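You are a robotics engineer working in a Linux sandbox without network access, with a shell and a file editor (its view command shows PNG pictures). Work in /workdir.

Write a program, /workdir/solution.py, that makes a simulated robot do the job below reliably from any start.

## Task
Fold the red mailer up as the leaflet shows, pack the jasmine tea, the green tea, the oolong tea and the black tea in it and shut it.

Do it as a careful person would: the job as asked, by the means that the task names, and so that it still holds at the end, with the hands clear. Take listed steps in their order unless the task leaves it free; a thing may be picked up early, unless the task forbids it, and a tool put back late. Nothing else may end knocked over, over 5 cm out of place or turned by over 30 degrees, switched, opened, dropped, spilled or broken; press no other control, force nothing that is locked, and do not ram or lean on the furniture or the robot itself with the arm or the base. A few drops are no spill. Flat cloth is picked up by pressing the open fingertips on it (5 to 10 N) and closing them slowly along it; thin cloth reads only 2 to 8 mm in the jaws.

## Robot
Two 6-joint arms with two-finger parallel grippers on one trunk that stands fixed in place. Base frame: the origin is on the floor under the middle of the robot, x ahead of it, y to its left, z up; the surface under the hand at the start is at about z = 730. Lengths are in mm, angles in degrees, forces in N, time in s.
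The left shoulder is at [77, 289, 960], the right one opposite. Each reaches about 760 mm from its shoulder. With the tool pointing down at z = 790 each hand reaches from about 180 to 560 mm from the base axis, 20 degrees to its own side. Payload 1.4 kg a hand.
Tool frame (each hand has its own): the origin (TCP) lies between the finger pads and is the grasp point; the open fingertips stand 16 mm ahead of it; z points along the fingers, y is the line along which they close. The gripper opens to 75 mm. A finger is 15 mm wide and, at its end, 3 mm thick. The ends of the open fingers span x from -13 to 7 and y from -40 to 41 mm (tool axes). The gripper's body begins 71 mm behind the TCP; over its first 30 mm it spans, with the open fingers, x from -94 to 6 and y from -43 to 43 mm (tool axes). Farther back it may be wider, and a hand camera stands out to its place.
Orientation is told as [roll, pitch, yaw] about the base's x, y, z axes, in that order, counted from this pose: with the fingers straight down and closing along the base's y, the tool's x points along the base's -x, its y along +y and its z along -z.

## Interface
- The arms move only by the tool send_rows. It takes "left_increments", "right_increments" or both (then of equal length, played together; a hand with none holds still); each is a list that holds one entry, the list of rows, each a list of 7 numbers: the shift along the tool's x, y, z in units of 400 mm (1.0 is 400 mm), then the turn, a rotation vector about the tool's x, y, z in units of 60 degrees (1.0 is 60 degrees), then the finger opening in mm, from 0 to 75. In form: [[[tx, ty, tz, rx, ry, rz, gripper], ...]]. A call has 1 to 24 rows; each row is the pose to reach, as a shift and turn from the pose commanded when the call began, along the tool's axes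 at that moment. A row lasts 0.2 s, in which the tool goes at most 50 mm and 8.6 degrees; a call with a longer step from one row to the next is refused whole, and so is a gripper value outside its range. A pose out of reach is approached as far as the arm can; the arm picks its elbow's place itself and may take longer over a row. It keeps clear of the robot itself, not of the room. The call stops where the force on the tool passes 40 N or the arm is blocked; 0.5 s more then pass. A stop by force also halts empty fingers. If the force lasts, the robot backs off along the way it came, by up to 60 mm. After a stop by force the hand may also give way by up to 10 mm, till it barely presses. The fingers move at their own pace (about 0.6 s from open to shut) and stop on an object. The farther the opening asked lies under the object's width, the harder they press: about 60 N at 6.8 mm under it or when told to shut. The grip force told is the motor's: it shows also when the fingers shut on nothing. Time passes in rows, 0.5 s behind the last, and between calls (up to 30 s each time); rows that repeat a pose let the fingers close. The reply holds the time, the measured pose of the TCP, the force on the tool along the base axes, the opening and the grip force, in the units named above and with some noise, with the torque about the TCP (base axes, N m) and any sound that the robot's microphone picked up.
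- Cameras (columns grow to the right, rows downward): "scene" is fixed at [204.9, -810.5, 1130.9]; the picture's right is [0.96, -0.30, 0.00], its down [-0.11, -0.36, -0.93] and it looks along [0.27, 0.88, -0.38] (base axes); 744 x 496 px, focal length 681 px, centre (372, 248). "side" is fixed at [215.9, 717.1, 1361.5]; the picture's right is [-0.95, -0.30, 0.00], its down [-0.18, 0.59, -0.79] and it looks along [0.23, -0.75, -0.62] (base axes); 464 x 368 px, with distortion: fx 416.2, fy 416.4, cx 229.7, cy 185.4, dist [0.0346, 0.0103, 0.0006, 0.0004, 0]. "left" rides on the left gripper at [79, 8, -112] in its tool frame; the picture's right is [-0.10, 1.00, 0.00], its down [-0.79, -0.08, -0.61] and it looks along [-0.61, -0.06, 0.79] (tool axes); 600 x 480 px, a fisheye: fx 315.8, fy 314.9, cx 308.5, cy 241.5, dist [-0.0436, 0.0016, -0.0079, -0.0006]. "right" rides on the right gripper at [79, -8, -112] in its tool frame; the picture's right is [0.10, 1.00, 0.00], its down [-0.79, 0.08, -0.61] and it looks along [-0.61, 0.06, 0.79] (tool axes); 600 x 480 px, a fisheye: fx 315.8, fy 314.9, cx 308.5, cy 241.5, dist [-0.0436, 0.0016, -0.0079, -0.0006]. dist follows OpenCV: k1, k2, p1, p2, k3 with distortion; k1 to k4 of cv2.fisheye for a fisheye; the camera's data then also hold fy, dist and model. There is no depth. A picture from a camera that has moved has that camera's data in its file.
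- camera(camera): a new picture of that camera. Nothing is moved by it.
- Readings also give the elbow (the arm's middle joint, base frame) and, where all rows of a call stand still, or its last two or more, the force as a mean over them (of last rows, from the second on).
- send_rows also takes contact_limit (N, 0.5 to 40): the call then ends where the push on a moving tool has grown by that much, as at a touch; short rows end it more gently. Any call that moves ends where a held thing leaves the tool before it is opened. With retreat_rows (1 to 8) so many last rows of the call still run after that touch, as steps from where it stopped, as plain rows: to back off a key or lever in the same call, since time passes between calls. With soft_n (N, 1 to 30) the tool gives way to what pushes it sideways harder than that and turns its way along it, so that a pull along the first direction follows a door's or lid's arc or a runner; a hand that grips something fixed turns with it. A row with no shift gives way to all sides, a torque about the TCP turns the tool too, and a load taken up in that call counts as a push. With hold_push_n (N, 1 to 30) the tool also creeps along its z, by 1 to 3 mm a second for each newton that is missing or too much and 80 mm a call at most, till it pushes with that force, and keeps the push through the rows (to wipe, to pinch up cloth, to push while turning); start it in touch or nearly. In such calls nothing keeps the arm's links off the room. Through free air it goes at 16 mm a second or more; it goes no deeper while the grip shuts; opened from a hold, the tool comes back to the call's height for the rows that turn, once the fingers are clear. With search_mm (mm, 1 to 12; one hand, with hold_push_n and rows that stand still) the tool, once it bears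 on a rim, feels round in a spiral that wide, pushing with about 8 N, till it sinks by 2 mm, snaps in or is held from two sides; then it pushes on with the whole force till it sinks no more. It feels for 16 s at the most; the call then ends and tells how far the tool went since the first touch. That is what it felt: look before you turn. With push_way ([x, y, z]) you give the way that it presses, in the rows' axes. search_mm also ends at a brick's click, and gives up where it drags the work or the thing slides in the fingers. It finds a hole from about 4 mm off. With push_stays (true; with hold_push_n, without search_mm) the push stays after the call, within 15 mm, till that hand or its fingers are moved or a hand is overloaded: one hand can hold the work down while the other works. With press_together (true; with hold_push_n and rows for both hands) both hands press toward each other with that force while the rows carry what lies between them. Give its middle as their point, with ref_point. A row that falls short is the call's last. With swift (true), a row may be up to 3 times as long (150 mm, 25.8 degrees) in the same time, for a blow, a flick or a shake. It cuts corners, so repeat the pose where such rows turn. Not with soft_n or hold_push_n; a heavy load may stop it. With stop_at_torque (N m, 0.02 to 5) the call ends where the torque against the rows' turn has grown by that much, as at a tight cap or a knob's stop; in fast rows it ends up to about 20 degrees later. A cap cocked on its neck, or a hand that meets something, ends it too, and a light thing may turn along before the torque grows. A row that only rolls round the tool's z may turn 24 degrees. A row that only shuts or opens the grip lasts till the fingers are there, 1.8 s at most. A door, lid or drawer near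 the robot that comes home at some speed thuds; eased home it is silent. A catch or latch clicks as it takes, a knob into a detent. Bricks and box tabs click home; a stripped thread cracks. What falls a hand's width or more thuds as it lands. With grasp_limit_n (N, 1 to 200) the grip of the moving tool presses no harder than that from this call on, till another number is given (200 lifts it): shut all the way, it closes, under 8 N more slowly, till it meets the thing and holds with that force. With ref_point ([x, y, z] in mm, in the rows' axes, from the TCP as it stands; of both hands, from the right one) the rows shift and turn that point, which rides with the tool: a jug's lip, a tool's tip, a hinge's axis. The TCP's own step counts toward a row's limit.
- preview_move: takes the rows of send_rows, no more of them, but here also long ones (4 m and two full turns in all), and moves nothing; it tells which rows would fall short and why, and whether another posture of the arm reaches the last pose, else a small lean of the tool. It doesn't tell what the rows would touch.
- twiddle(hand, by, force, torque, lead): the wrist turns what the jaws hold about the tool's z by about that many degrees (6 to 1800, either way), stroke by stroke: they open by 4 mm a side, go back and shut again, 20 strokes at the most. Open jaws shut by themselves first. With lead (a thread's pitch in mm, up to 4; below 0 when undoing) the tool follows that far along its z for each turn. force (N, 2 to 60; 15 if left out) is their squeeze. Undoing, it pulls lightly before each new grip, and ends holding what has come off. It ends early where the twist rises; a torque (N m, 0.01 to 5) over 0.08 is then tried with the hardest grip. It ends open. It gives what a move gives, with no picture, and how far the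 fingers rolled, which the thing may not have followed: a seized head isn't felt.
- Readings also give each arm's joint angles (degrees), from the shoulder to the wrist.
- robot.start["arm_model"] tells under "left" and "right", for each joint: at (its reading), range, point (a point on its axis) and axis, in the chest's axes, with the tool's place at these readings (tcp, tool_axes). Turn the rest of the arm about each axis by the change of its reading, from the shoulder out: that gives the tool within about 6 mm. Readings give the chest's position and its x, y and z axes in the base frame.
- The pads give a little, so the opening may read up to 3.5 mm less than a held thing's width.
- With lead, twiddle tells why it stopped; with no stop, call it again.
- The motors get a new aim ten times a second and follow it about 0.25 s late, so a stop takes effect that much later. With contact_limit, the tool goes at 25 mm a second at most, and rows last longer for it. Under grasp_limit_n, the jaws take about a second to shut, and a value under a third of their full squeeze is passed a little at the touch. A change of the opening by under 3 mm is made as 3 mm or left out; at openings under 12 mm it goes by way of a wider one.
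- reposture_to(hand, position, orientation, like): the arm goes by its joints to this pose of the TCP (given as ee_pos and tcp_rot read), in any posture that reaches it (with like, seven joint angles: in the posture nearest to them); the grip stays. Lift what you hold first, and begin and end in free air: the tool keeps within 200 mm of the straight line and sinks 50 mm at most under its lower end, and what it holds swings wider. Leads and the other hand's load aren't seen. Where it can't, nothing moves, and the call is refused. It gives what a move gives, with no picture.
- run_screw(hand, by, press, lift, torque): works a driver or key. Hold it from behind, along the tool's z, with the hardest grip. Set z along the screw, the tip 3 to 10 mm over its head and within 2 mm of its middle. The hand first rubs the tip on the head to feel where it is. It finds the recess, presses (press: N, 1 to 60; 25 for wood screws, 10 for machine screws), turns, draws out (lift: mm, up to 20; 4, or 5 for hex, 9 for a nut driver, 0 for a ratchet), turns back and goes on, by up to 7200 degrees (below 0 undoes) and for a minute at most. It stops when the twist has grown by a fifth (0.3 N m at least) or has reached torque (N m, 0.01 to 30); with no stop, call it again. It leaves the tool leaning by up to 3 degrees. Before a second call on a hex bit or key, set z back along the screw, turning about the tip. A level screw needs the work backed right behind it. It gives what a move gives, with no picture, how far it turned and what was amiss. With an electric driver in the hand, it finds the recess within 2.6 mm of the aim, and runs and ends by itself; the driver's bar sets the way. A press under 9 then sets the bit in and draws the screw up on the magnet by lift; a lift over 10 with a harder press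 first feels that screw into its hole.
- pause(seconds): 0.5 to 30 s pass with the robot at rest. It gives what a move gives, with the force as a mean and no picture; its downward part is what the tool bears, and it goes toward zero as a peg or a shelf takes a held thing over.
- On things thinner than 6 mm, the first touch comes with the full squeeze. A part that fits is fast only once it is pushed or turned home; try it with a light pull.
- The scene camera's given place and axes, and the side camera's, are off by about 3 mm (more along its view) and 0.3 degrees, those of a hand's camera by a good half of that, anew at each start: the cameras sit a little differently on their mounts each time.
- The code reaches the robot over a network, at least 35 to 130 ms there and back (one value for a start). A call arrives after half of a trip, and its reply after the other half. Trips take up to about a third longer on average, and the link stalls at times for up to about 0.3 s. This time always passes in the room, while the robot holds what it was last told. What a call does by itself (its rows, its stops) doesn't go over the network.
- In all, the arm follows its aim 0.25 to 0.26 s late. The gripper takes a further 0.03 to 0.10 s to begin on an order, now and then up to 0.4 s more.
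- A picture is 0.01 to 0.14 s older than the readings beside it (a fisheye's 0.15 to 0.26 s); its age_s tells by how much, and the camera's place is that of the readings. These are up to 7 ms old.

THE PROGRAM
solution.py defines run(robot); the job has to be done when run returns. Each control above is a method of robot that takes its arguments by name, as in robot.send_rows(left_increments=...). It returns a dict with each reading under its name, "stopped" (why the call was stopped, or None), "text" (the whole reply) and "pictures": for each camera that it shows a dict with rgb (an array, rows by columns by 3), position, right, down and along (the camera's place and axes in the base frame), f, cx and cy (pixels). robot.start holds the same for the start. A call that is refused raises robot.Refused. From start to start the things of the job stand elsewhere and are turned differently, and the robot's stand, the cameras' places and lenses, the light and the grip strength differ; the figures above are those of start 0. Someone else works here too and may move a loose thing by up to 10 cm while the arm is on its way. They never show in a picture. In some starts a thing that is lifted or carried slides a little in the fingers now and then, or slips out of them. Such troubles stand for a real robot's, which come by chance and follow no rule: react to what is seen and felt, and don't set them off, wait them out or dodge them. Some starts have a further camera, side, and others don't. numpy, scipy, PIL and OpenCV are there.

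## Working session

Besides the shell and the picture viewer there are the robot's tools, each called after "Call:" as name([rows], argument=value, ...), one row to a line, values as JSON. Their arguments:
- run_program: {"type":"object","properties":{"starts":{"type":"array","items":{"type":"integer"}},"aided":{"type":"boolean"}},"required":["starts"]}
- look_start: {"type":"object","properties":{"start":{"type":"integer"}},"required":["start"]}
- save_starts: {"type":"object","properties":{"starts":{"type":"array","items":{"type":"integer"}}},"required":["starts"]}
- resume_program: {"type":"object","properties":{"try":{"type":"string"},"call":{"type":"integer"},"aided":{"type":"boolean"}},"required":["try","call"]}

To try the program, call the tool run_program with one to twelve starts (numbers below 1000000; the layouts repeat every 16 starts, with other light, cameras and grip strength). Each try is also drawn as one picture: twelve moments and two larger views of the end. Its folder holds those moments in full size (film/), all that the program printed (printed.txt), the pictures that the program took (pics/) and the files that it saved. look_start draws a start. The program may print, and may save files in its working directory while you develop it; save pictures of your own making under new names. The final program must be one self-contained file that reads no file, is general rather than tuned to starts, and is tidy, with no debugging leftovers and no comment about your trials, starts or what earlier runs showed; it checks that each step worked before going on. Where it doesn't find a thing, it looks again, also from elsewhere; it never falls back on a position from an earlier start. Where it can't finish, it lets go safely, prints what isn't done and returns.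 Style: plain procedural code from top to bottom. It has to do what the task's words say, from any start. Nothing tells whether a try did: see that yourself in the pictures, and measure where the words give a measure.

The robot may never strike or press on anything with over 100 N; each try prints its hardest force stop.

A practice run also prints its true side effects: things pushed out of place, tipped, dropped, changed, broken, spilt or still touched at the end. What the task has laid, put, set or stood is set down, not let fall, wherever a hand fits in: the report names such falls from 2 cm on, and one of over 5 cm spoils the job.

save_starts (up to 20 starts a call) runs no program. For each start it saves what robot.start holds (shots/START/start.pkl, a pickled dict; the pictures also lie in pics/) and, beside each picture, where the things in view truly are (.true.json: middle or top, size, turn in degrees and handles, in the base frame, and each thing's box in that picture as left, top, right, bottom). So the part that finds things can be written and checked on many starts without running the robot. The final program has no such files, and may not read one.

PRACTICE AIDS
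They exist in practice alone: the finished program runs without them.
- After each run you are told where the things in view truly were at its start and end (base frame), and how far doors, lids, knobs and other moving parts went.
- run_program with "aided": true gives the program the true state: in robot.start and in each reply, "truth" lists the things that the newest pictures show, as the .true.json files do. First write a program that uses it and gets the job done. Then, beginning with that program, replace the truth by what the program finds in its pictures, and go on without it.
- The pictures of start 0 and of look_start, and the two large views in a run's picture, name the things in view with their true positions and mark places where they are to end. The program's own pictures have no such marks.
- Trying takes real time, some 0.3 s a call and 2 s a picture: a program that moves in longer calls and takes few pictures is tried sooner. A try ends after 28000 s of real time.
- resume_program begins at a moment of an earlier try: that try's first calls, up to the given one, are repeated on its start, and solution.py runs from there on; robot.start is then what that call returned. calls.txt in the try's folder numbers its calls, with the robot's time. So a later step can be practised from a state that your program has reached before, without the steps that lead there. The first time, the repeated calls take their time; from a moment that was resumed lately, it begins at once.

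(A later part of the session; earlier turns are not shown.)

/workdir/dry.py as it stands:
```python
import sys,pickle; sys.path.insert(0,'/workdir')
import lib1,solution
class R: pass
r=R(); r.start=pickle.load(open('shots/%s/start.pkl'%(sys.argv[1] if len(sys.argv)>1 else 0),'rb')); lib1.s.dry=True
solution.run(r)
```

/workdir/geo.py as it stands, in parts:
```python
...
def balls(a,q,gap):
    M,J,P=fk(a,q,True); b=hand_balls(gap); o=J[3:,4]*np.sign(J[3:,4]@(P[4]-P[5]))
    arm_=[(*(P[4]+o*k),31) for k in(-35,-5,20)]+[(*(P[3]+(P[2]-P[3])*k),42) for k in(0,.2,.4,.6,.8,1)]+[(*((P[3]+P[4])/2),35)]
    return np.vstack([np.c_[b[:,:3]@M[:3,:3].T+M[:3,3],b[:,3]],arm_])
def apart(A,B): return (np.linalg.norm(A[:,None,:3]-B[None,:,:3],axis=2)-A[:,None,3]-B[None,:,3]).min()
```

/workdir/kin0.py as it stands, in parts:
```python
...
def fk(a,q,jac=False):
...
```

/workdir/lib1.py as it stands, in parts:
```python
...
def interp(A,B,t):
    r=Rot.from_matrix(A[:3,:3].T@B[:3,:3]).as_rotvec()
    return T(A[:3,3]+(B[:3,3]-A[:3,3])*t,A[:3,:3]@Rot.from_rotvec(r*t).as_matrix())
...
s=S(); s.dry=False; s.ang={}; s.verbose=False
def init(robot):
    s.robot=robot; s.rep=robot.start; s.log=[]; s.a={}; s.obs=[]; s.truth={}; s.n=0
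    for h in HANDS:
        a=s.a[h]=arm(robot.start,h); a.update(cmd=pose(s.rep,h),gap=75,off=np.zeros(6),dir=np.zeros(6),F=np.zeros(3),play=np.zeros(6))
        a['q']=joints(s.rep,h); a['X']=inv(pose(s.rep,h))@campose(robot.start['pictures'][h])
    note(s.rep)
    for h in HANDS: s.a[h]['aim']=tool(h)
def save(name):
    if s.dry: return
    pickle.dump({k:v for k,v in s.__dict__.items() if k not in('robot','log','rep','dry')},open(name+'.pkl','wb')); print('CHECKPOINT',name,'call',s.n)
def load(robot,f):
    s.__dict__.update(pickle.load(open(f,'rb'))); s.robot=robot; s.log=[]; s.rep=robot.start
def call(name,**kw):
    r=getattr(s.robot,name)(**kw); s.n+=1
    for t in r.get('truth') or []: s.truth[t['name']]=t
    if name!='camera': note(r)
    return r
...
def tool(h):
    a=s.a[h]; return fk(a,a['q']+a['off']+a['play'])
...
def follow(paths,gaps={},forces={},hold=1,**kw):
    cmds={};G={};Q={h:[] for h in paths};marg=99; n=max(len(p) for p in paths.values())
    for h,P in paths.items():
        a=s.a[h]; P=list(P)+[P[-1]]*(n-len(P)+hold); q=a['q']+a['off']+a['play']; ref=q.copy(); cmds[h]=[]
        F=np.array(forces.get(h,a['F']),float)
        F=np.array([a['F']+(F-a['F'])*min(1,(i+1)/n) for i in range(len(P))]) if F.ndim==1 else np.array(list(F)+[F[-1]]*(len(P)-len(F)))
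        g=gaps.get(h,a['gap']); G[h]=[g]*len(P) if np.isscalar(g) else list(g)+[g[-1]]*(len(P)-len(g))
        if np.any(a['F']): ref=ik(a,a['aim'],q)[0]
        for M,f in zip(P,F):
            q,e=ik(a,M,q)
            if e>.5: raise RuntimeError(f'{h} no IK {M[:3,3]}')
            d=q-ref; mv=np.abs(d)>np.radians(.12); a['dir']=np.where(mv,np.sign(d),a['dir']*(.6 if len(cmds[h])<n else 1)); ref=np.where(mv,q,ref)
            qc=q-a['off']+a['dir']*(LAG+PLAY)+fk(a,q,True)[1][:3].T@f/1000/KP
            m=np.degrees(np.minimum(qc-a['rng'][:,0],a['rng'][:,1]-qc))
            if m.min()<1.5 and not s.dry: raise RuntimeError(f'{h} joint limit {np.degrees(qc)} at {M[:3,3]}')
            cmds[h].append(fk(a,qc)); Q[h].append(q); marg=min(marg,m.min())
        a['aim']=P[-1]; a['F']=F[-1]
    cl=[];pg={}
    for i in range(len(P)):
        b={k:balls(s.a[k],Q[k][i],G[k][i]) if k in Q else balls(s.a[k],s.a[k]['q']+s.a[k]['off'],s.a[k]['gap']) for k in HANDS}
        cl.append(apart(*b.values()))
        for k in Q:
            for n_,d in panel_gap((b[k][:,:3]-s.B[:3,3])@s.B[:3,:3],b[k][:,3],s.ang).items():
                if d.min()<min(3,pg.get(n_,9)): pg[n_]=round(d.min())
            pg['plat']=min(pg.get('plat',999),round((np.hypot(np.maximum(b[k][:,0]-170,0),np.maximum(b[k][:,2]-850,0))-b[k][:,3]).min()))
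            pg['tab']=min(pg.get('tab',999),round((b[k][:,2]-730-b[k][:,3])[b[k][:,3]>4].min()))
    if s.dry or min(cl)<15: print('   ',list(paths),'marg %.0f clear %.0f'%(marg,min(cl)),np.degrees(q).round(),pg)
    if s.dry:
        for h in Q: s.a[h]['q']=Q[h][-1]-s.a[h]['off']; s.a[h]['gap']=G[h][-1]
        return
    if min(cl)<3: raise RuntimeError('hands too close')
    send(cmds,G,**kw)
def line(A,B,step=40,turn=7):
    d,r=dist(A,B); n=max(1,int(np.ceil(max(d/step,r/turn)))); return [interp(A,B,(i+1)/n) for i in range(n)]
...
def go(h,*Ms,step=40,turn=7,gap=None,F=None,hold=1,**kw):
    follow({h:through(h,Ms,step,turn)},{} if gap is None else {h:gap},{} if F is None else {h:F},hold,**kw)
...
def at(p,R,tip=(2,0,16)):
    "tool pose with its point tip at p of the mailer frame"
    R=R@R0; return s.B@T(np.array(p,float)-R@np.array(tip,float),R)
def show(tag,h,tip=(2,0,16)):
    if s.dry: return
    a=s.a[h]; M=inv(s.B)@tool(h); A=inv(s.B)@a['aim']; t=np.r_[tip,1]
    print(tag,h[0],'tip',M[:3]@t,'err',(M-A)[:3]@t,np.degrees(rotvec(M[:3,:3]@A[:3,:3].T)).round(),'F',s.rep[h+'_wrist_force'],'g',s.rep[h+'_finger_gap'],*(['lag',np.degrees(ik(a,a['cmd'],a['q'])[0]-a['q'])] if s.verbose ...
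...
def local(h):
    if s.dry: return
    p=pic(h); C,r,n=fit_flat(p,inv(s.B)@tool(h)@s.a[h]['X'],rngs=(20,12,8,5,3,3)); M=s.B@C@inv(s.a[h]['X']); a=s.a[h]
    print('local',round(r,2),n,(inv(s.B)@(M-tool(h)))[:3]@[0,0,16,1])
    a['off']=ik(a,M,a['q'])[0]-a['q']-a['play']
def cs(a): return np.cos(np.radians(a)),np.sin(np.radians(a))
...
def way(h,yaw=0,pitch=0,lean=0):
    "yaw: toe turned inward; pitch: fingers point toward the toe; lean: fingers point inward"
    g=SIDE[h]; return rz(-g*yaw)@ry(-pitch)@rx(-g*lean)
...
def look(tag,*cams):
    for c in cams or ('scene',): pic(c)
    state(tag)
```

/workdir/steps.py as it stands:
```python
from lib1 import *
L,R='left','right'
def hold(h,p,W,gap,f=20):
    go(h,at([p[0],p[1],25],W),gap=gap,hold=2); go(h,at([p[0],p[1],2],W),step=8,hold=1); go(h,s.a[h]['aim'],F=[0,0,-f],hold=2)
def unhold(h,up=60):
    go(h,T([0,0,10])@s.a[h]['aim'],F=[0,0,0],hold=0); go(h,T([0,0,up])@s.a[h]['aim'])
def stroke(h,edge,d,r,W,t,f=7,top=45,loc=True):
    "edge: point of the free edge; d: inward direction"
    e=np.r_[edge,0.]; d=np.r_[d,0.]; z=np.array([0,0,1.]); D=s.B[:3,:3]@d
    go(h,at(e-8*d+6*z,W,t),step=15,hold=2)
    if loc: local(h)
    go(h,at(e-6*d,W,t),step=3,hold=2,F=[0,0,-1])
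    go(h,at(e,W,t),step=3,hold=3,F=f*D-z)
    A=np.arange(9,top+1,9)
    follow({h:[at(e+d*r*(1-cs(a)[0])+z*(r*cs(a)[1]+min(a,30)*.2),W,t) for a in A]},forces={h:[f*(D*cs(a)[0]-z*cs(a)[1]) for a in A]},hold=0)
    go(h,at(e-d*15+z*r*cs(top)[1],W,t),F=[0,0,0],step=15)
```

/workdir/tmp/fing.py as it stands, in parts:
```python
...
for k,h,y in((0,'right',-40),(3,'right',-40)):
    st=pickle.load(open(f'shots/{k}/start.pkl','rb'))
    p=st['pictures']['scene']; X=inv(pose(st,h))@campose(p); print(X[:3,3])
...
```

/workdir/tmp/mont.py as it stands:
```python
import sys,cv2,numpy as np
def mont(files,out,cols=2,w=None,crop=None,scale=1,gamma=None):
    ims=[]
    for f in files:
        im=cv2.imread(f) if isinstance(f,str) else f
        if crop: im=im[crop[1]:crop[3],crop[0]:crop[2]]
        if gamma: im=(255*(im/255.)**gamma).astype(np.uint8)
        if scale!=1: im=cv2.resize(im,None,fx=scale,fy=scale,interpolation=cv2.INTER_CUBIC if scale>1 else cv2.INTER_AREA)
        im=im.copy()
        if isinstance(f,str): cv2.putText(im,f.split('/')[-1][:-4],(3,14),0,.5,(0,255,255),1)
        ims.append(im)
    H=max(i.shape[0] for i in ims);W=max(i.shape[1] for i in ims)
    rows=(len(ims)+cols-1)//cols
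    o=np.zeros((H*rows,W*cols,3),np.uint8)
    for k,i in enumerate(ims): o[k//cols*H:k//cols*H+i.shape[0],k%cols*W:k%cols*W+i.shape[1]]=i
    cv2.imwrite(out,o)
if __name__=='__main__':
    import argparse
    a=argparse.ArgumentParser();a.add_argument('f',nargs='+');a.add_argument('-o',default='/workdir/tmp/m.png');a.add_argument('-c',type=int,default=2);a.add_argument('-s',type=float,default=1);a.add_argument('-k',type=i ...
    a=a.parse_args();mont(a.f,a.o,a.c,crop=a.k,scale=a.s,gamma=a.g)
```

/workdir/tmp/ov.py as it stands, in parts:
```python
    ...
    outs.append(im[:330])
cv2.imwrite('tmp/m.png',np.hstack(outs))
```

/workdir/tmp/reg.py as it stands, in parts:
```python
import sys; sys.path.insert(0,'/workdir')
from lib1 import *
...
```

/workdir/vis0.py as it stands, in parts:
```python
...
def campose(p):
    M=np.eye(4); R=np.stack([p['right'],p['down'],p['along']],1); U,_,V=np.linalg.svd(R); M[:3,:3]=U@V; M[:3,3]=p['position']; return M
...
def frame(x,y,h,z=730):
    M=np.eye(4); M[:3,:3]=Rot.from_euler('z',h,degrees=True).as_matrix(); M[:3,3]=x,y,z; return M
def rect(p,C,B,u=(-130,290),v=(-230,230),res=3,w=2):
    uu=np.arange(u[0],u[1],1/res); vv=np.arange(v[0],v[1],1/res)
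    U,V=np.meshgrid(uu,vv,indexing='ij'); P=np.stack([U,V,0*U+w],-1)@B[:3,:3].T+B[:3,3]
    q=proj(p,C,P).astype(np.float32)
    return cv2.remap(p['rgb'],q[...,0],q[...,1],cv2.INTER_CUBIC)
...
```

```bash
cd /workdir; cat > tmp/top.py <<'E'
import sys,json,pickle; sys.path.insert(0,'/workdir')
from vis0 import *
from tmp.mont import mont
ims=[]
for k in range(16):
    st=pickle.load(open(f'shots/{k}/start.pkl','rb')); p=st['pictures']['scene']
    p={a:(np.array(b) if isinstance(b,list) else b) for a,b in p.items()}
    im=rect(p,campose(p),frame(0,0,0),u=(50,950),v=(-550,550),res=.36,w=0)[::-1,::-1,::-1].copy()
    px=lambda x,y:(int((550-y)*.36),int((950-x)*.36))
    for y in(300,-300): cv2.circle(im,px(60,y),int(480*.36),(255,255,0),1)
    cv2.rectangle(im,px(476,217),px(305,-217),(0,255,0),1)
    cv2.putText(im,str(k),(3,16),0,.6,(0,255,255),2); ims.append(im)
mont(ims,'tmp/m.png',4)
E
python3 tmp/top.py
```

```text
(no output)
```

View /workdir/tmp/m.png

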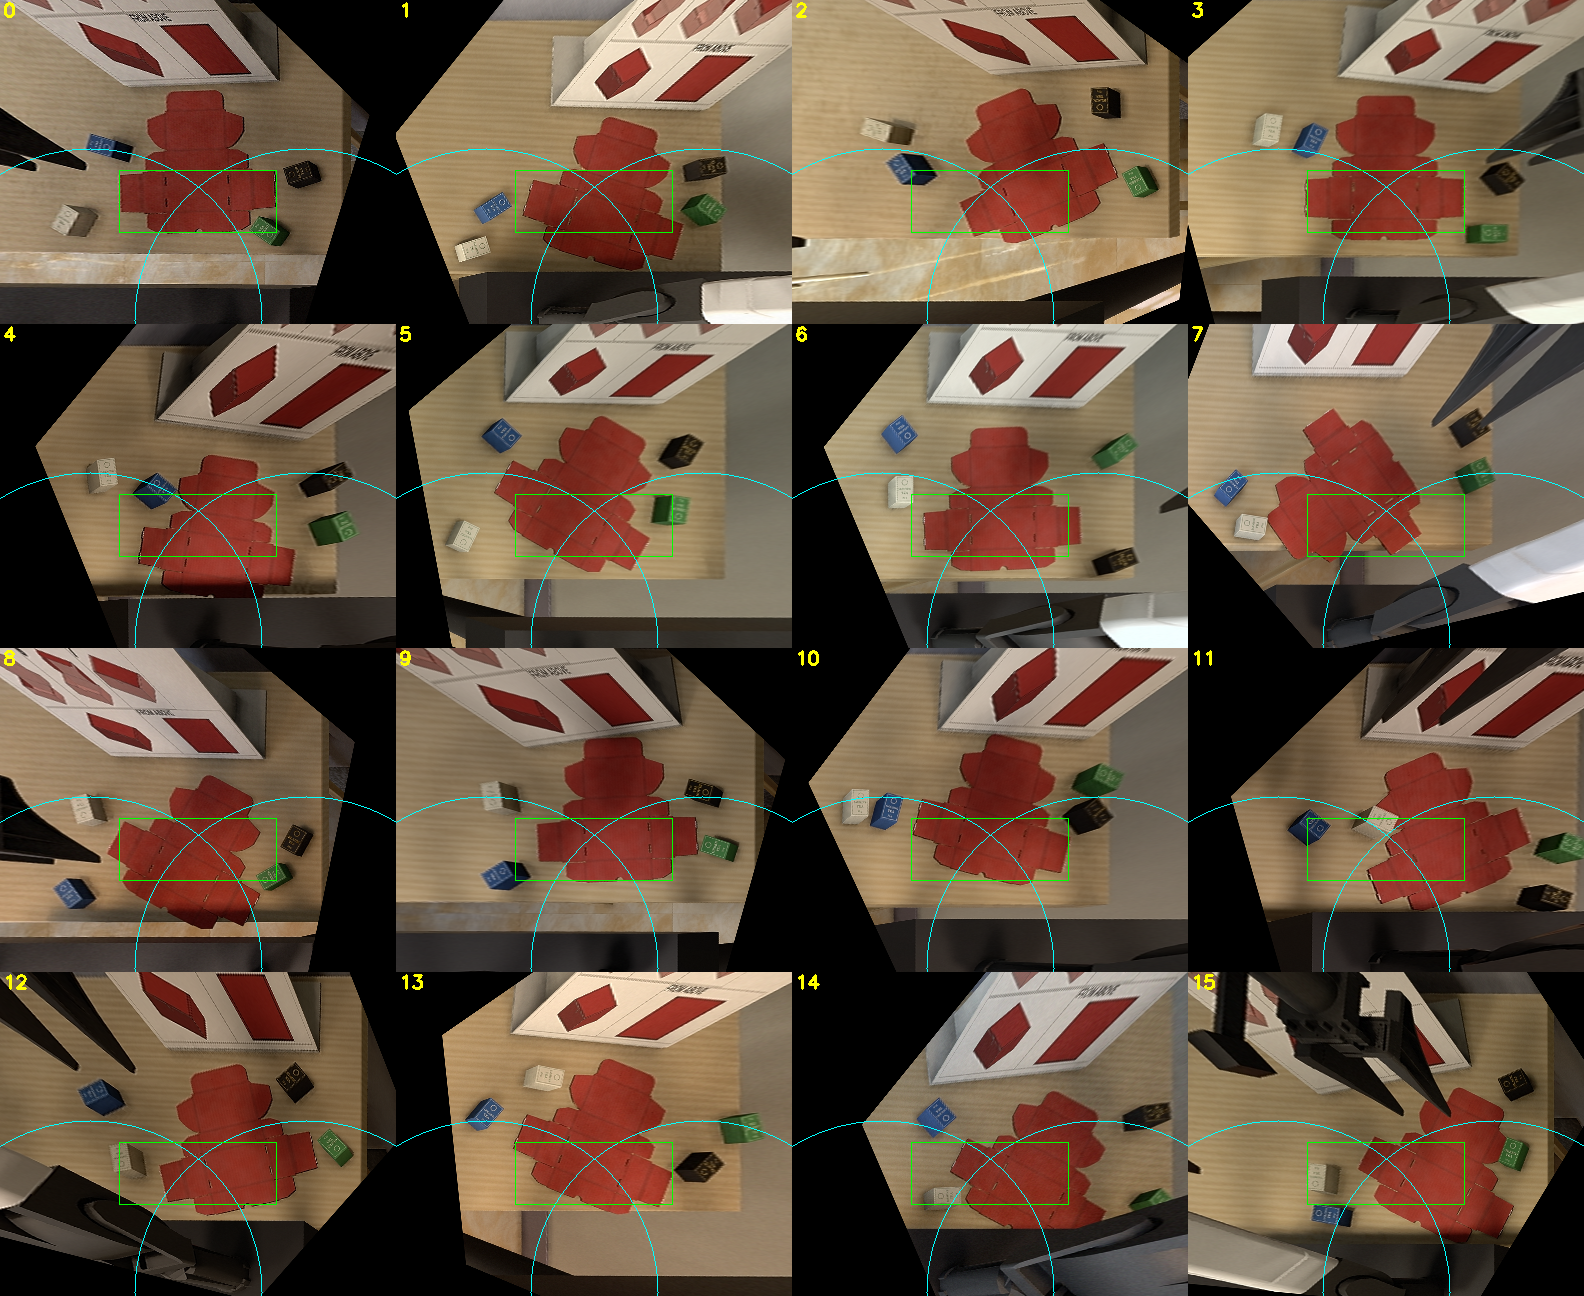

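```bash
cd /workdir
cat > solution.py <<'E'
import sys,os; sys.path.insert(0,'/workdir')
from steps import *
def run(robot):
    load(robot,'/workdir/runs/007_start0/c1.pkl'); s.verbose=False
    W=way(R,0,25,8); t=(7,-37.5,16); U=178; z=np.array([0,0,1.]); D=s.B[:3,1]
    go(R,at([U,-150,60],W,t),gap=75)
    go(R,at([U,-141,6],W,t),step=15,hold=2); local(R)
    go(R,at([U,-139,0],W,t),step=3,hold=2,F=[0,0,-1]); show('down',R,t)
    go(R,at([U,-132.5,0],W,t),step=3,hold=3,F=7*D-z); show('push',R,t)
    A=np.arange(9,91,9); r=50.5
    follow({R:[at([U,-82-r*cs(a)[0],r*cs(a)[1]+np.interp(a,[0,30,50,90],[0,6,0,-20])],W,t) for a in A]},forces={R:[np.interp(a,[45,80],[7,0])*(D*cs(a)[0]-z*cs(a)[1]) for a in A]},hold=1)
    show('up',R,t); look('wing',R,'scene')
    save('c2')
E
python3 dry.py 0
```

```text
    ['right'] marg 48 clear 35 [18. 61. 52. 41. 89. 14.] {'plat': 107, 'tab': 57}
    ['right'] marg 52 clear 65 [18. 66. 55. 33. 89. 15.] {'plat': 215, 'tab': 21}
    ['right'] marg 51 clear 63 [19. 67. 55. 32. 89. 15.] {'plat': 213, 'tab': 15}
    ['right'] marg 51 clear 57 [19. 68. 53. 33. 90. 16.] {'plat': 211, 'tab': 15, 'wingR': -1}
    ['right'] marg 36 clear 17 [24. 72. 37. 45. 92. 20.] {'plat': 193, 'tab': 25}
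wing
```

Call:
resume_program(try="007_start0", call=32, aided=true)

```text
start 0: the program crashed; ended at 40 s after 6 calls; force stops 0; side effects: present is still touched; present right dust is still touched; picture: runs/021_start0/film.png
truly, at the start (base frame, mm): red mailer middle [413.0, -2.0, 731.0], turned -88.0 degrees; jasmine tea middle [325.0, 313.0, 740.0], turned -120.0 degrees; red mailer inside top [417.0, -2.0, 732.0], turned -88.0 degrees; green tea middle [300.0, -216.0, 740.0], turned 145.0 degrees; oolong tea middle [523.0, 220.0, 740.0], turned 164.0 degrees; black tea middle [454.0, -304.0, 740.0], turned 18.0 degrees; red mailer right inner wall middle [420.0, -187.0, 731.0], turned to 0.0 degrees (shut 90.0, open 0.0); red mailer right front ear middle [333.0, -119.0, 731.0], turned to -0.0 degrees (shut 90.0, open 0.0); red mailer right wall top middle [419.0, -155.0, 731.0], turned to 0.0 degrees (shut 90.0, open 0.0); red mailer right outer wall middle [418.0, -123.0, 731.0], turned to -0.0 degrees (shut 90.0, open 0.0); red mailer left front ear middle [325.0, 109.0, 731.0], turned to -0.0 degrees (shut 90.0, open 0.0); red mailer left outer wall middle [408.0, 119.0, 731.0], turned to -0.0 degrees (shut 90.0, open 0.0); red mailer front wall middle [328.0, -5.0, 731.0], turned to 0.0 degrees (shut 90.0, open 0.0); red mailer left wall top middle [407.0, 151.0, 731.0], turned to 0.0 degrees (shut 90.0, open 0.0); red mailer left inner wall middle [406.0, 183.0, 731.0], turned to 0.0 degrees (shut 90.0, open 0.0); red mailer right back ear middle [501.0, -113.0, 731.0], turned to 0.0 degrees (shut 90.0, open 0.0)
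truly, at the end (base frame, mm): red mailer middle [417.0, 0.0, 731.0], turned -84.0 degrees; jasmine tea middle [325.0, 313.0, 740.0], turned -120.0 degrees; red mailer inside top [421.0, 1.0, 732.0], turned -84.0 degrees; green tea middle [300.0, -216.0, 740.0], turned 145.0 degrees; oolong tea middle [523.0, 220.0, 740.0], turned 164.0 degrees; black tea middle [454.0, -304.0, 740.0], turned 18.0 degrees; red mailer right lid wing middle [598.0, -85.0, 731.0], turned to 0.0 degrees (shut 90.0, open 0.0); red mailer left outer wall middle [404.0, 121.0, 731.0], turned to 0.0 degrees (shut 90.0, open 0.0); red mailer right back ear middle [513.0, -104.0, 731.0], turned to 0.0 degrees (shut 90.0, open 0.0); red mailer back wall middle [502.0, 10.0, 731.0], turned to 0.0 degrees (shut 90.0, open 0.0); red mailer lid middle [586.0, 18.0, 731.0], turned to -0.0 degrees (shut 90.0, open 0.0); red mailer front wall middle [332.0, -9.0, 731.0], turned to 0.0 degrees (shut 90.0, open 0.0); red mailer left back ear middle [488.0, 123.0, 731.0], turned to 0.0 degrees (shut 90.0, open 0.0); red mailer left wall top middle [400.0, 153.0, 731.0], turned to 0.0 degrees (shut 90.0, open 0.0); red mailer left front ear middle [321.0, 105.0, 731.0], turned to 0.0 degrees (shut 90.0, open 0.0); red mailer tuck flap middle [666.0, 27.0, 731.0], turned to 0.0 degrees (shut 90.0, open 0.0)
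truly, parts that move: red mailer right inner wall turns from 90 (shut) to 0 (open) degrees: 0 at the start, 0 to 0 on the way, -0 at the end; red mailer right front ear turns from 90 (shut) to 0 (open) degrees: -0 at the start, -0 to -0 on the way, 0 at the end; red mailer right wall top turns from 90 (shut) to 0 (open) degrees: 0 at the start, 0 to 0 on the way, -0 at the end; red mailer right outer wall turns from 90 (shut) to 0 (open) degrees: -0 at the start, -0 to -0 on the way, -0 at the end; red mailer left front ear turns from 90 (shut) to 0 (open) degrees: -0 at the start, -0 to -0 on the way, 0 at the end; red mailer left outer wall turns from 90 (shut) to 0 (open) degrees: -0 at the start, -0 to -0 on the way, 0 at the end; red mailer front wall turns from 90 (shut) to 0 (open) degrees: 0 at the start, 0 to 0 on the way, 0 at the end; red mailer left wall top turns from 90 (shut) to 0 (open) degrees: 0 at the start, 0 to 0 on the way, 0 at the end
local 0.17 121 [1.  3.7 3.7]
down r tip [ 174.9 -139.8   -0. ] err [-3.1 -0.8 -0. ] [-0.  1. -0.] F [-3.3, -1.4, 4.9] g 75.0
push r tip [ 174.3 -115.     1.1] err [-3.7 17.5  1.1] [2. 0. 1.] F [-10.7, -7.5, 2.4] g 75.0
  ! 38 right hand out of reach, approached as far as the arm can: row 1 (row 1: the arm would meet the other arm; short by 23.0 mm and 2.0 degrees)
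Traceback (most recent call last):
  File "solution.py", line 11, in run
    follow({R:[at([U,-82-r*cs(a)[0],r*cs(a)[1]+np.interp(a,[0,30,50,90],[0,6,0,-20])],W,t) for a in A]},forces={R:[np.interp(a,[45,80],[7,0])*(D*cs(a)[0]-z*cs(a)[1]) for a in A]},hold=1)
    ~~~~~~^^^^^^^^^^^^^^^^^^^^^^^^^^^^^^^^^^^^^^^^^^^^^^^^^^^^^^^^^^^^^^^^^^^^^^^^^^^^^^^^^^^^^^^^^^^^^^^^^^^^^^^^^^^^^^^^^^^^^^^^^^^^^^^^^^^^^^^^^^^^^^^^^^^^^^^^^^^^^^^^^^^^^^^^^^^^^^^^
  File "/workdir/lib1.py", line 96, in follow
    send(cmds,G,**kw)
    ~~~~^^^^^^^^^^^^^
  File "/workdir/lib1.py", line 64, in send
    if r['stopped'] or 'short by' in r['text']: raise RuntimeError('stopped')
                                                ^^^^^^^^^^^^^^^^^^^^^^^^^^^^^
RuntimeError: stopped
```

```bash
cd /workdir; python3 - <<'E'
import re
t=open('lib1.py').read()
t=t.replace("cmds[h].append(fk(a,qc)); Q[h].append(q);","cmds[h].append(fk(a,qc)); Q[h].append(q); QC[h].append(qc);")
t=t.replace("Q={h:[] for h in paths};","Q={h:[] for h in paths};QC={h:[] for h in paths};")
t=t.replace("        cl.append(apart(*b.values()))\n","""        bc={k:balls(s.a[k],QC[k][i],G[k][i]) if k in Q else balls(s.a[k],s.a[k]['q'],s.a[k]['gap']) for k in HANDS}
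        cl.append(min(apart(*b.values()),apart(*bc.values())))
""")
t=t.replace("    if s.dry or min(cl)<15:","    if (s.dry and (marg<12 or min(cl)<30 or pg['plat']<20 or pg['tab']<6 or s.verbose)) or min(cl)<15:")
open('lib1.py','w').write(t)
E
cat > solution.py <<'E'
import sys,os; sys.path.insert(0,'/workdir')
from steps import *
def run(robot):
    try: main(robot)
    except RuntimeError as e: print('ERR',e)
def main(robot):
    load(robot,'/workdir/runs/007_start0/c1.pkl'); s.verbose=False
    unhold(L,30); hold(L,(172,105),way(L,0,25,25),0)
    W=way(R,0,25,8); t=(7,-37.5,16); U=174; z=np.array([0,0,1.]); D=s.B[:3,1]
    go(R,at([U,-150,60],W,t),gap=75)
    go(R,at([U,-141,6],W,t),step=15,hold=2); local(R)
    go(R,at([U,-139,0],W,t),step=3,hold=2,F=[0,0,-1]); show('down',R,t)
    go(R,at([U,-132.5,0],W,t),step=3,hold=3,F=6*D-z); show('push',R,t)
    save('c2')
    A=np.arange(9,91,9); r=50.5
    follow({R:[at([U,-82-r*cs(a)[0],r*cs(a)[1]+np.interp(a,[0,30,50,90],[0,6,0,-20])],W,t) for a in A]},forces={R:[np.interp(a,[45,80],[6,0])*(D*cs(a)[0]-z*cs(a)[1]) for a in A]},hold=1)
    show('up',R,t); look('wing',R,'scene')
    save('c3')
E
python3 dry.py 0
```

```text
wing
```

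Call:
resume_program(try="007_start0", call=32, aided=true)

```text
start 0: the program ran to its end; ended at 50 s after 13 calls; force stops 0; side effects: present left dust is still touched; picture: runs/022_start0/film.png
truly, at the start (base frame, mm): red mailer middle [413.0, -2.0, 731.0], turned -88.0 degrees; jasmine tea middle [325.0, 313.0, 740.0], turned -120.0 degrees; red mailer inside top [417.0, -2.0, 732.0], turned -88.0 degrees; green tea middle [300.0, -216.0, 740.0], turned 145.0 degrees; oolong tea middle [523.0, 220.0, 740.0], turned 164.0 degrees; black tea middle [454.0, -304.0, 740.0], turned 18.0 degrees; red mailer right inner wall middle [420.0, -187.0, 731.0], turned to 0.0 degrees (shut 90.0, open 0.0); red mailer right front ear middle [333.0, -119.0, 731.0], turned to -0.0 degrees (shut 90.0, open 0.0); red mailer right wall top middle [419.0, -155.0, 731.0], turned to 0.0 degrees (shut 90.0, open 0.0); red mailer right outer wall middle [418.0, -123.0, 731.0], turned to -0.0 degrees (shut 90.0, open 0.0); red mailer left front ear middle [325.0, 109.0, 731.0], turned to -0.0 degrees (shut 90.0, open 0.0); red mailer left outer wall middle [408.0, 119.0, 731.0], turned to -0.0 degrees (shut 90.0, open 0.0); red mailer front wall middle [328.0, -5.0, 731.0], turned to 0.0 degrees (shut 90.0, open 0.0); red mailer left wall top middle [407.0, 151.0, 731.0], turned to 0.0 degrees (shut 90.0, open 0.0); red mailer left inner wall middle [406.0, 183.0, 731.0], turned to 0.0 degrees (shut 90.0, open 0.0); red mailer right back ear middle [501.0, -113.0, 731.0], turned to 0.0 degrees (shut 90.0, open 0.0)
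truly, at the end (base frame, mm): red mailer middle [413.0, -2.0, 731.0], turned -88.0 degrees; jasmine tea middle [325.0, 313.0, 740.0], turned -120.0 degrees; red mailer inside top [417.0, -2.0, 733.0], turned -88.0 degrees; green tea middle [300.0, -216.0, 740.0], turned 145.0 degrees; oolong tea middle [523.0, 220.0, 740.0], turned 164.0 degrees; black tea middle [454.0, -304.0, 740.0], turned 18.0 degrees; red mailer left lid wing middle [580.0, 108.0, 731.0], turned to -0.0 degrees (shut 90.0, open 0.0); red mailer lid middle [583.0, 4.0, 731.0], turned to 0.0 degrees (shut 90.0, open 0.0); red mailer right lid wing middle [588.0, -100.0, 731.0], turned to -0.0 degrees (shut 90.0, open 0.0); red mailer left back ear middle [493.0, 115.0, 731.0], turned to 0.0 degrees (shut 90.0, open 0.0); red mailer tuck flap middle [664.0, 7.0, 731.0], turned to 0.0 degrees (shut 90.0, open 0.0); red mailer back wall middle [499.0, 1.0, 731.0], turned to -0.0 degrees (shut 90.0, open 0.0); red mailer right back ear middle [501.0, -113.0, 731.0], turned to 0.0 degrees (shut 90.0, open 0.0); red mailer left outer wall middle [409.0, 120.0, 731.0], turned to 0.0 degrees (shut 90.0, open 0.0); red mailer left wall top middle [408.0, 152.0, 731.0], turned to -0.0 degrees (shut 90.0, open 0.0); red mailer left inner wall middle [407.0, 183.0, 731.0], turned to -0.0 degrees (shut 90.0, open 0.0)
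truly, parts that move: red mailer right inner wall turns from 90 (shut) to 0 (open) degrees: 0 at the start, 0 to 0 on the way, -0 at the end; red mailer right front ear turns from 90 (shut) to 0 (open) degrees: -0 at the start, -0 to -0 on the way, 0 at the end; red mailer right wall top turns from 90 (shut) to 0 (open) degrees: 0 at the start, 0 to 0 on the way, -0 at the end; red mailer right outer wall turns from 90 (shut) to 0 (open) degrees: -0 at the start, -0 to -0 on the way, -0 at the end; red mailer left front ear turns from 90 (shut) to 0 (open) degrees: -0 at the start, -0 to -0 on the way, 0 at the end; red mailer left outer wall turns from 90 (shut) to 0 (open) degrees: -0 at the start, -0 to -0 on the way, 0 at the end; red mailer front wall turns from 90 (shut) to 0 (open) degrees: 0 at the start, 0 to 0 on the way, 0 at the end; red mailer left wall top turns from 90 (shut) to 0 (open) degrees: 0 at the start, 0 to 0 on the way, -0 at the end
local 0.35 121 [1.5 3.7 2.7]
down r tip [ 171.  -141.1   -1. ] err [-3.  -2.1 -1. ] [-0.  1.  0.] F [-1.6, -1.8, 2.9] g 75.0
push r tip [ 169.9 -127.5   -0.5] err [-4.1  5.  -0.5] [0. 0. 1.] F [-9.5, -8.8, 1.7] g 75.0
CHECKPOINT c2 call 42
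up r tip [173.6 -83.6  32.5] err [-0.4 -1.6  2. ] [ 0. -0. -0.] F [-11.0, -6.1, 0.8] g 75.0
wing T 413.0 -2.0 -88.0  {}
CHECKPOINT c3 call 45
```

```bash
cd /workdir; ls runs/022_start0/pics; python3 tmp/mont.py $(ls runs/022_start0/pics/*right.png | tail -2) -c 2
```

```text
039_left.json
039_left.png
049_right.json
049_right.png
054_right.json
054_right.png
055_scene.json
055_scene.png
```

View /workdir/tmp/m.png

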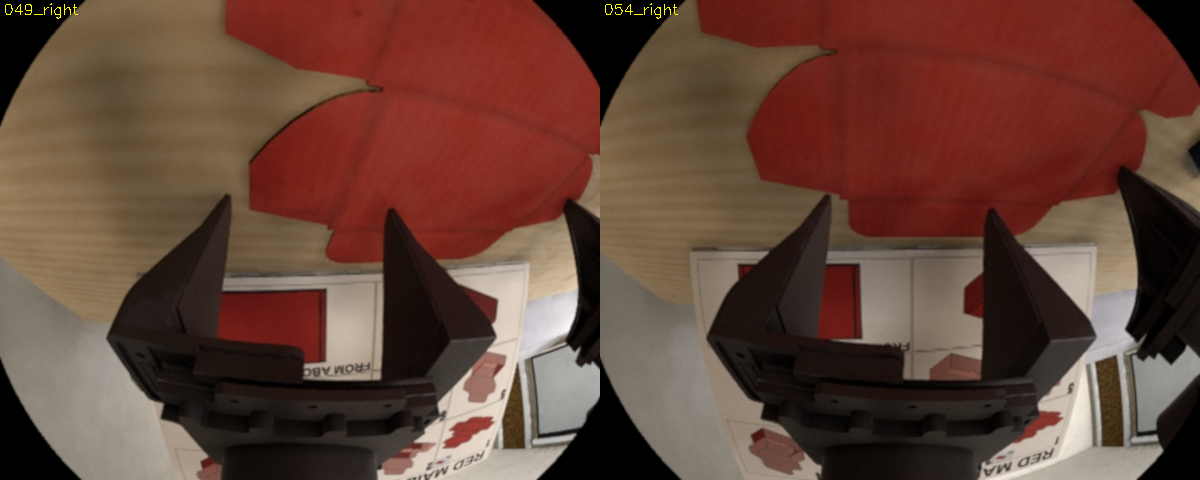

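```bash
cd /workdir; cat >> steps.py <<'E'
def now(n): return s.truth.get('red mailer '+n,{}).get('now',np.nan)
def guarded(main):
    def run(robot):
        try: main(robot)
        except RuntimeError as e: print('ERR',e); look('end',L,R,'scene')
    return run
E
cat > solution.py <<'E'
import sys,os; sys.path.insert(0,'/workdir')
from steps import *
@guarded
def run(robot):
    load(robot,'/workdir/runs/022_start0/c3.pkl'); s.verbose=False
    U=174; z=np.array([0,0,1.]); D=s.B[:3,1]
    for pitch,lean,gap,f,dn in [(25,8,75,6,4),(25,8,75,3,4),(25,0,75,6,4),(25,20,75,6,4),(25,-8,0,6,4),(25,10,0,6,4),(25,20,0,6,4),(25,35,0,6,4),(12,8,75,6,4),(12,10,0,6,4),(12,-8,0,6,4)]:
        W=way(R,0,pitch,lean); t=(7,-37.5,16) if gap else (7,3,16)
        go(R,at([U,-142,12],W,t),gap=gap,F=[0,0,0],hold=2)
        go(R,at([U,-139,0],W,t),step=6,hold=2,F=[0,0,-dn]); a=(inv(s.B)@tool(R))[:3]@np.r_[t,1]
        go(R,at([U,-132.5,0],W,t),step=3,hold=3,F=f*D-dn*z); b=(inv(s.B)@tool(R))[:3]@np.r_[t,1]
        follow({R:[at([U,-132.5,k],W,t) for k in (4,8)]},forces={R:[f*D]*2},hold=0)
        out=[]
        for k in range(6):
            out.append(now('right lid wing'))
            if not s.dry: call('pause',seconds=.5 if k<3 else 1)
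        c=(inv(s.B)@tool(R))[:3]@np.r_[t,1]
        print(pitch,lean,gap,f,a[1:],b[1:],c[1:],out)
E
python3 dry.py 0 | grep -v nan
```

```text
25 8 75 6 [-140.9    0. ] [-134.4    0. ] [-134.4    8. ] [-0.0, -0.0, -0.0, -0.0, -0.0, -0.0]
25 8 75 3 [-140.9    0. ] [-134.4    0. ] [-134.4    8. ] [-0.0, -0.0, -0.0, -0.0, -0.0, -0.0]
25 0 75 6 [-141.   -0.] [-134.5   -0. ] [-134.5    8. ] [-0.0, -0.0, -0.0, -0.0, -0.0, -0.0]
25 20 75 6 [-140.9    0. ] [-134.4    0. ] [-134.4    8. ] [-0.0, -0.0, -0.0, -0.0, -0.0, -0.0]
25 -8 0 6 [-141.   -0.] [-134.5   -0. ] [-134.5    8. ] [-0.0, -0.0, -0.0, -0.0, -0.0, -0.0]
25 10 0 6 [-141.    0.] [-134.5    0. ] [-134.5    8. ] [-0.0, -0.0, -0.0, -0.0, -0.0, -0.0]
25 20 0 6 [-141.    0.] [-134.5    0. ] [-134.5    8. ] [-0.0, -0.0, -0.0, -0.0, -0.0, -0.0]
25 35 0 6 [-141.     0.1] [-134.5    0.1] [-134.5    8.1] [-0.0, -0.0, -0.0, -0.0, -0.0, -0.0]
ERR right no IK [ 597.7 -114.9  761.5]
end
```

```bash
cd /workdir; cat > solution.py <<'E'
import sys,os; sys.path.insert(0,'/workdir')
from steps import *
@guarded
def run(robot):
    load(robot,'/workdir/runs/022_start0/c3.pkl'); s.verbose=False
    U=174; z=np.array([0,0,1.]); D=s.B[:3,1]
    for pitch,lean,gap,f,dn in [(25,8,75,6,4),(25,8,75,3,4),(25,0,75,6,4),(25,-8,75,6,4),(25,20,75,6,4),(25,-8,0,6,4),(25,10,0,6,4),(25,20,0,6,4),(25,35,0,6,4),(35,8,75,6,4),(35,10,0,6,4)]:
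        if lean<0 and gap: continue
        W=way(R,0,pitch,lean); t=(7,-37.5,16) if gap else (7,3,16)
        go(R,at([U,-142,12],W,t),gap=gap,F=[0,0,0],hold=2)
        go(R,at([U,-139,0],W,t),step=6,hold=2,F=[0,0,-dn]); a=(inv(s.B)@tool(R))[:3]@np.r_[t,1]
        go(R,at([U,-132.5,0],W,t),step=3,hold=3,F=f*D-dn*z); b=(inv(s.B)@tool(R))[:3]@np.r_[t,1]
        follow({R:[at([U,-132.5,k],W,t) for k in (4,8)]},forces={R:[f*D]*2},hold=0)
        out=[]
        for k in range(6):
            out.append(now('right lid wing'))
            if not s.dry: call('pause',seconds=.5 if k<3 else 1)
        c=(inv(s.B)@tool(R))[:3]@np.r_[t,1]
        print(pitch,lean,gap,f,a[1:],b[1:],c[1:],out)
E
python3 dry.py 0 | grep -v '0.0, -0.0'
```

```text
    ['right'] marg 57 clear 148 [20. 56. 78. 11. 92. 14.] {'plat': 228, 'tab': 3}
```

Call:
resume_program(try="022_start0", call=45, aided=true)

```text
start 0: the program ran to its end; ended at 189 s after 100 calls; force stops 0; side effects: present left dust is still touched; picture: runs/023_start0/film.png
truly, at the start (base frame, mm): red mailer middle [413.0, -2.0, 731.0], turned -88.0 degrees; jasmine tea middle [325.0, 313.0, 740.0], turned -120.0 degrees; red mailer inside top [417.0, -2.0, 732.0], turned -88.0 degrees; green tea middle [300.0, -216.0, 740.0], turned 145.0 degrees; oolong tea middle [523.0, 220.0, 740.0], turned 164.0 degrees; black tea middle [454.0, -304.0, 740.0], turned 18.0 degrees; red mailer right inner wall middle [420.0, -187.0, 731.0], turned to 0.0 degrees (shut 90.0, open 0.0); red mailer right front ear middle [333.0, -119.0, 731.0], turned to -0.0 degrees (shut 90.0, open 0.0); red mailer right wall top middle [419.0, -155.0, 731.0], turned to 0.0 degrees (shut 90.0, open 0.0); red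 mailer right outer wall middle [418.0, -123.0, 731.0], turned to -0.0 degrees (shut 90.0, open 0.0); red mailer left front ear middle [325.0, 109.0, 731.0], turned to -0.0 degrees (shut 90.0, open 0.0); red mailer left outer wall middle [408.0, 119.0, 731.0], turned to -0.0 degrees (shut 90.0, open 0.0); red mailer front wall middle [328.0, -5.0, 731.0], turned to 0.0 degrees (shut 90.0, open 0.0); red mailer left wall top middle [407.0, 151.0, 731.0], turned to 0.0 degrees (shut 90.0, open 0.0); red mailer left inner wall middle [406.0, 183.0, 731.0], turned to 0.0 degrees (shut 90.0, open 0.0); red mailer right back ear middle [501.0, -113.0, 731.0], turned to 0.0 degrees (shut 90.0, open 0.0)
truly, at the end (base frame, mm): red mailer middle [415.0, -2.0, 731.0], turned -88.0 degrees; jasmine tea middle [325.0, 313.0, 740.0], turned -120.0 degrees; red mailer inside top [419.0, -2.0, 733.0], turned -88.0 degrees; green tea middle [300.0, -216.0, 740.0], turned 145.0 degrees; oolong tea middle [523.0, 220.0, 740.0], turned 164.0 degrees; black tea middle [454.0, -304.0, 740.0], turned 18.0 degrees; red mailer left lid wing middle [581.0, 109.0, 731.0], turned to -0.0 degrees (shut 90.0, open 0.0); red mailer right lid wing middle [590.0, -98.0, 731.0], turned to -0.0 degrees (shut 90.0, open 0.0); red mailer right back ear middle [503.0, -112.0, 731.0], turned to 0.0 degrees (shut 90.0, open 0.0); red mailer left back ear middle [494.0, 116.0, 731.0], turned to 0.2 degrees (shut 90.0, open 0.0); red mailer lid middle [584.0, 5.0, 731.0], turned to 0.0 degrees (shut 90.0, open 0.0); red mailer back wall middle [500.0, 2.0, 731.0], turned to -0.0 degrees (shut 90.0, open 0.0); red mailer tuck flap middle [665.0, 9.0, 731.0], turned to 0.1 degrees (shut 90.0, open 0.0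); red mailer right outer wall middle [420.0, -123.0, 731.0], turned to -0.0 degrees (shut 90.0, open 0.0); red mailer right wall top middle [421.0, -155.0, 731.0], turned to -0.0 degrees (shut 90.0, open 0.0); red mailer left outer wall middle [409.0, 120.0, 731.0], turned to 0.1 degrees (shut 90.0, open 0.0)
truly, parts that move: red mailer right inner wall turns from 90 (shut) to 0 (open) degrees: 0 at the start, 0 to 0 on the way, -0 at the end; red mailer right front ear turns from 90 (shut) to 0 (open) degrees: -0 at the start, -0 to -0 on the way, 0 at the end; red mailer right wall top turns from 90 (shut) to 0 (open) degrees: 0 at the start, 0 to 0 on the way, -0 at the end; red mailer right outer wall turns from 90 (shut) to 0 (open) degrees: -0 at the start, -0 to -0 on the way, -0 at the end; red mailer left front ear turns from 90 (shut) to 0 (open) degrees: -0 at the start, -0 to -0 on the way, 0 at the end; red mailer left outer wall turns from 90 (shut) to 0 (open) degrees: -0 at the start, -0 to 0.2 on the way, 0.1 at the end; red mailer front wall turns from 90 (shut) to 0 (open) degrees: 0 at the start, 0 to 0 on the way, 0 at the end; red mailer left wall top turns from 90 (shut) to 0 (open) degrees: 0 at the start, 0 to 0 on the way, -0 at the end
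25 8 75 6 [-144.8   -2.3] [-128.    -1.6] [-97.3   5.8] [-0.0, -0.0, -0.0, -0.0, -0.0, -0.0]
25 8 75 3 [-143.5   -1.9] [-139.   -2.] [-129.7    3.4] [-0.0, -0.0, -0.0, -0.0, -0.0, -0.0]
25 0 75 6 [-142.9    0.5] [-127.8    0.3] [-92.9  10.1] [0.2, 0.2, 0.2, 0.2, 0.2, 0.2]
25 20 75 6 [-144.7   -1.4] [-128.6   -0.6] [-99.5   8.2] [-0.0, -0.0, -0.0, -0.0, -0.0, -0.0]
25 -8 0 6 [-143.6   -2.7] [-128.3   -2.3] [-127.8    2.4] [0.1, 0.3, 0.6, 0.8, 1.2, 1.5]
25 10 0 6 [-145.4   -1.9] [-128.3   -1.2] [-128.     3.8] [1.4, 1.7, 1.9, 2.2, 2.6, 2.9]
25 20 0 6 [-144.8   -1.5] [-128.9   -0.3] [-128.8    5.1] [2.0, 2.4, 2.7, 2.9, 3.2, 3.6]
25 35 0 6 [-144.9   -0.9] [-130.2    0.3] [-130.1    3.5] [0.5, 0.5, 0.5, 0.5, 0.5, 0.5]
35 8 75 6 [-142.6   -1.9] [-126.1   -1.2] [-125.5    2.8] [0.5, 0.6, 0.7, 0.9, 1.1, 1.3]
35 10 0 6 [-143.1   -1.8] [-126.1   -0.9] [-125.5    3.2] [0.0, 0.0, 0.0, 0.0, 0.0, -0.0]
```

```bash
cd /workdir
cat >> steps.py <<'E'
def tipat(h,t): return (inv(s.B)@tool(h))[:3]@np.r_[t,1]
E
cat > solution.py <<'E'
import sys,os; sys.path.insert(0,'/workdir')
from steps import *
@guarded
def run(robot):
    load(robot,'/workdir/runs/022_start0/c3.pkl'); s.verbose=False
    U=174; z=np.array([0,0,1.]); D=s.B[:3,1]; r=50.5; f=6
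    W=way(R,0,25,18); t=(7,3,16)
    go(R,at([U,-142,12],W,t),gap=0,F=[0,0,0],hold=2)
    go(R,at([U,-139,0],W,t),step=6,hold=2,F=[0,0,-3])
    go(R,at([U,-132.5,0],W,t),step=3,hold=3,F=f*D-3*z)
    for a in range(10,101,10):
        follow({R:[at([U,-82-r*cs(a)[0],r*cs(a)[1]+np.interp(a,[0,10,30,50,90],[0,3,3,0,-15])],W,t)]},forces={R:[np.interp(a,[45,80],[f,0])*(D*cs(a)[0]-z*cs(a)[1])]},hold=0)
        print(a,now('right lid wing'),tipat(R,t),tipat(R,t)-(inv(s.B)@s.a[R]['aim'])[:3]@np.r_[t,1])
    look('wing',R,'scene')
    save('c3')
E
python3 dry.py 0 | grep marg
```

```text
(no output)
```

Call:
resume_program(try="022_start0", call=45, aided=true)

```text
start 0: the program ran to its end; ended at 63 s after 15 calls; force stops 0; side effects: present left dust is still touched; picture: runs/024_start0/film.png
truly, at the start (base frame, mm): red mailer middle [413.0, -2.0, 731.0], turned -88.0 degrees; jasmine tea middle [325.0, 313.0, 740.0], turned -120.0 degrees; red mailer inside top [417.0, -2.0, 732.0], turned -88.0 degrees; green tea middle [300.0, -216.0, 740.0], turned 145.0 degrees; oolong tea middle [523.0, 220.0, 740.0], turned 164.0 degrees; black tea middle [454.0, -304.0, 740.0], turned 18.0 degrees; red mailer right inner wall middle [420.0, -187.0, 731.0], turned to 0.0 degrees (shut 90.0, open 0.0); red mailer right front ear middle [333.0, -119.0, 731.0], turned to -0.0 degrees (shut 90.0, open 0.0); red mailer right wall top middle [419.0, -155.0, 731.0], turned to 0.0 degrees (shut 90.0, open 0.0); red mailer right outer wall middle [418.0, -123.0, 731.0], turned to -0.0 degrees (shut 90.0, open 0.0); red mailer left front ear middle [325.0, 109.0, 731.0], turned to -0.0 degrees (shut 90.0, open 0.0); red mailer left outer wall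 middle [408.0, 119.0, 731.0], turned to -0.0 degrees (shut 90.0, open 0.0); red mailer front wall middle [328.0, -5.0, 731.0], turned to 0.0 degrees (shut 90.0, open 0.0); red mailer left wall top middle [407.0, 151.0, 731.0], turned to 0.0 degrees (shut 90.0, open 0.0); red mailer left inner wall middle [406.0, 183.0, 731.0], turned to 0.0 degrees (shut 90.0, open 0.0); red mailer right back ear middle [501.0, -113.0, 731.0], turned to 0.0 degrees (shut 90.0, open 0.0)
truly, at the end (base frame, mm): red mailer middle [413.0, -2.0, 731.0], turned -88.0 degrees; jasmine tea middle [325.0, 313.0, 740.0], turned -120.0 degrees; red mailer inside top [417.0, -2.0, 733.0], turned -88.0 degrees; green tea middle [300.0, -216.0, 740.0], turned 145.0 degrees; oolong tea middle [523.0, 220.0, 740.0], turned 164.0 degrees; black tea middle [454.0, -304.0, 740.0], turned 18.0 degrees; red mailer left lid wing middle [580.0, 108.0, 731.0], turned to -0.0 degrees (shut 90.0, open 0.0); red mailer right lid wing middle [588.0, -100.0, 731.0], turned to -0.0 degrees (shut 90.0, open 0.0); red mailer left back ear middle [493.0, 115.0, 731.0], turned to 0.0 degrees (shut 90.0, open 0.0); red mailer lid middle [583.0, 4.0, 731.0], turned to 0.1 degrees (shut 90.0, open 0.0); red mailer right back ear middle [501.0, -113.0, 731.0], turned to 0.0 degrees (shut 90.0, open 0.0); red mailer tuck flap middle [664.0, 7.0, 731.0], turned to 0.0 degrees (shut 90.0, open 0.0); red mailer back wall middle [499.0, 1.0, 731.0], turned to -0.1 degrees (shut 90.0, open 0.0); red mailer left outer wall middle [409.0, 120.0, 731.0], turned to -0.0 degrees (shut 90.0, open 0.0); red mailer left wall top middle [408.0, 152.0, 731.0], turned to -0.0 degrees (shut 90.0, open 0.0); red mailer left inner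 wall middle [407.0, 183.0, 731.0], turned to -0.0 degrees (shut 90.0, open 0.0)
truly, parts that move: red mailer right inner wall turns from 90 (shut) to 0 (open) degrees: 0 at the start, 0 to 0 on the way, 0 at the end; red mailer right front ear turns from 90 (shut) to 0 (open) degrees: -0 at the start, -0 to -0 on the way, -0 at the end; red mailer right wall top turns from 90 (shut) to 0 (open) degrees: 0 at the start, 0 to 0 on the way, -0 at the end; red mailer right outer wall turns from 90 (shut) to 0 (open) degrees: -0 at the start, -0 to -0 on the way, 0 at the end; red mailer left front ear turns from 90 (shut) to 0 (open) degrees: -0 at the start, -0 to -0 on the way, -0 at the end; red mailer left outer wall turns from 90 (shut) to 0 (open) degrees: -0 at the start, -0 to -0 on the way, -0 at the end; red mailer front wall turns from 90 (shut) to 0 (open) degrees: 0 at the start, 0 to 0 on the way, 0 at the end; red mailer left wall top turns from 90 (shut) to 0 (open) degrees: 0 at the start, 0 to 0 on the way, -0 at the end
10 -0.0 [ 166.6 -114.3    8.6] [-7.4 17.4 -3.2]
20 -0.0 [161.  -98.6  10.8] [-13.   30.8  -9.4]
30 -0.0 [155.4 -99.4  11.3] [-18.6  26.3 -16.9]
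40 -0.0 [154.7 -99.2  14.4] [-19.3  21.5 -19.6]
50 -0.0 [ 153.2 -101.4   14.3] [-20.8  13.1 -24.3]
60 -0.0 [ 153.5 -104.9   12. ] [-20.5   2.4 -28. ]
70 -0.0 [ 162.6 -102.    20.4] [-11.4  -2.8 -19.6]
80 -0.0 [171.3 -93.7  30.8] [-2.7 -3.  -7.6]
90 -0.0 [171.9 -85.2  33.2] [-2.1 -3.2 -2.3]
100 -0.0 [178.8 -74.   40.9] [ 4.8 -0.7  6.1]
wing T 413.0 -2.0 -88.0  {}
CHECKPOINT c3 call 60
```

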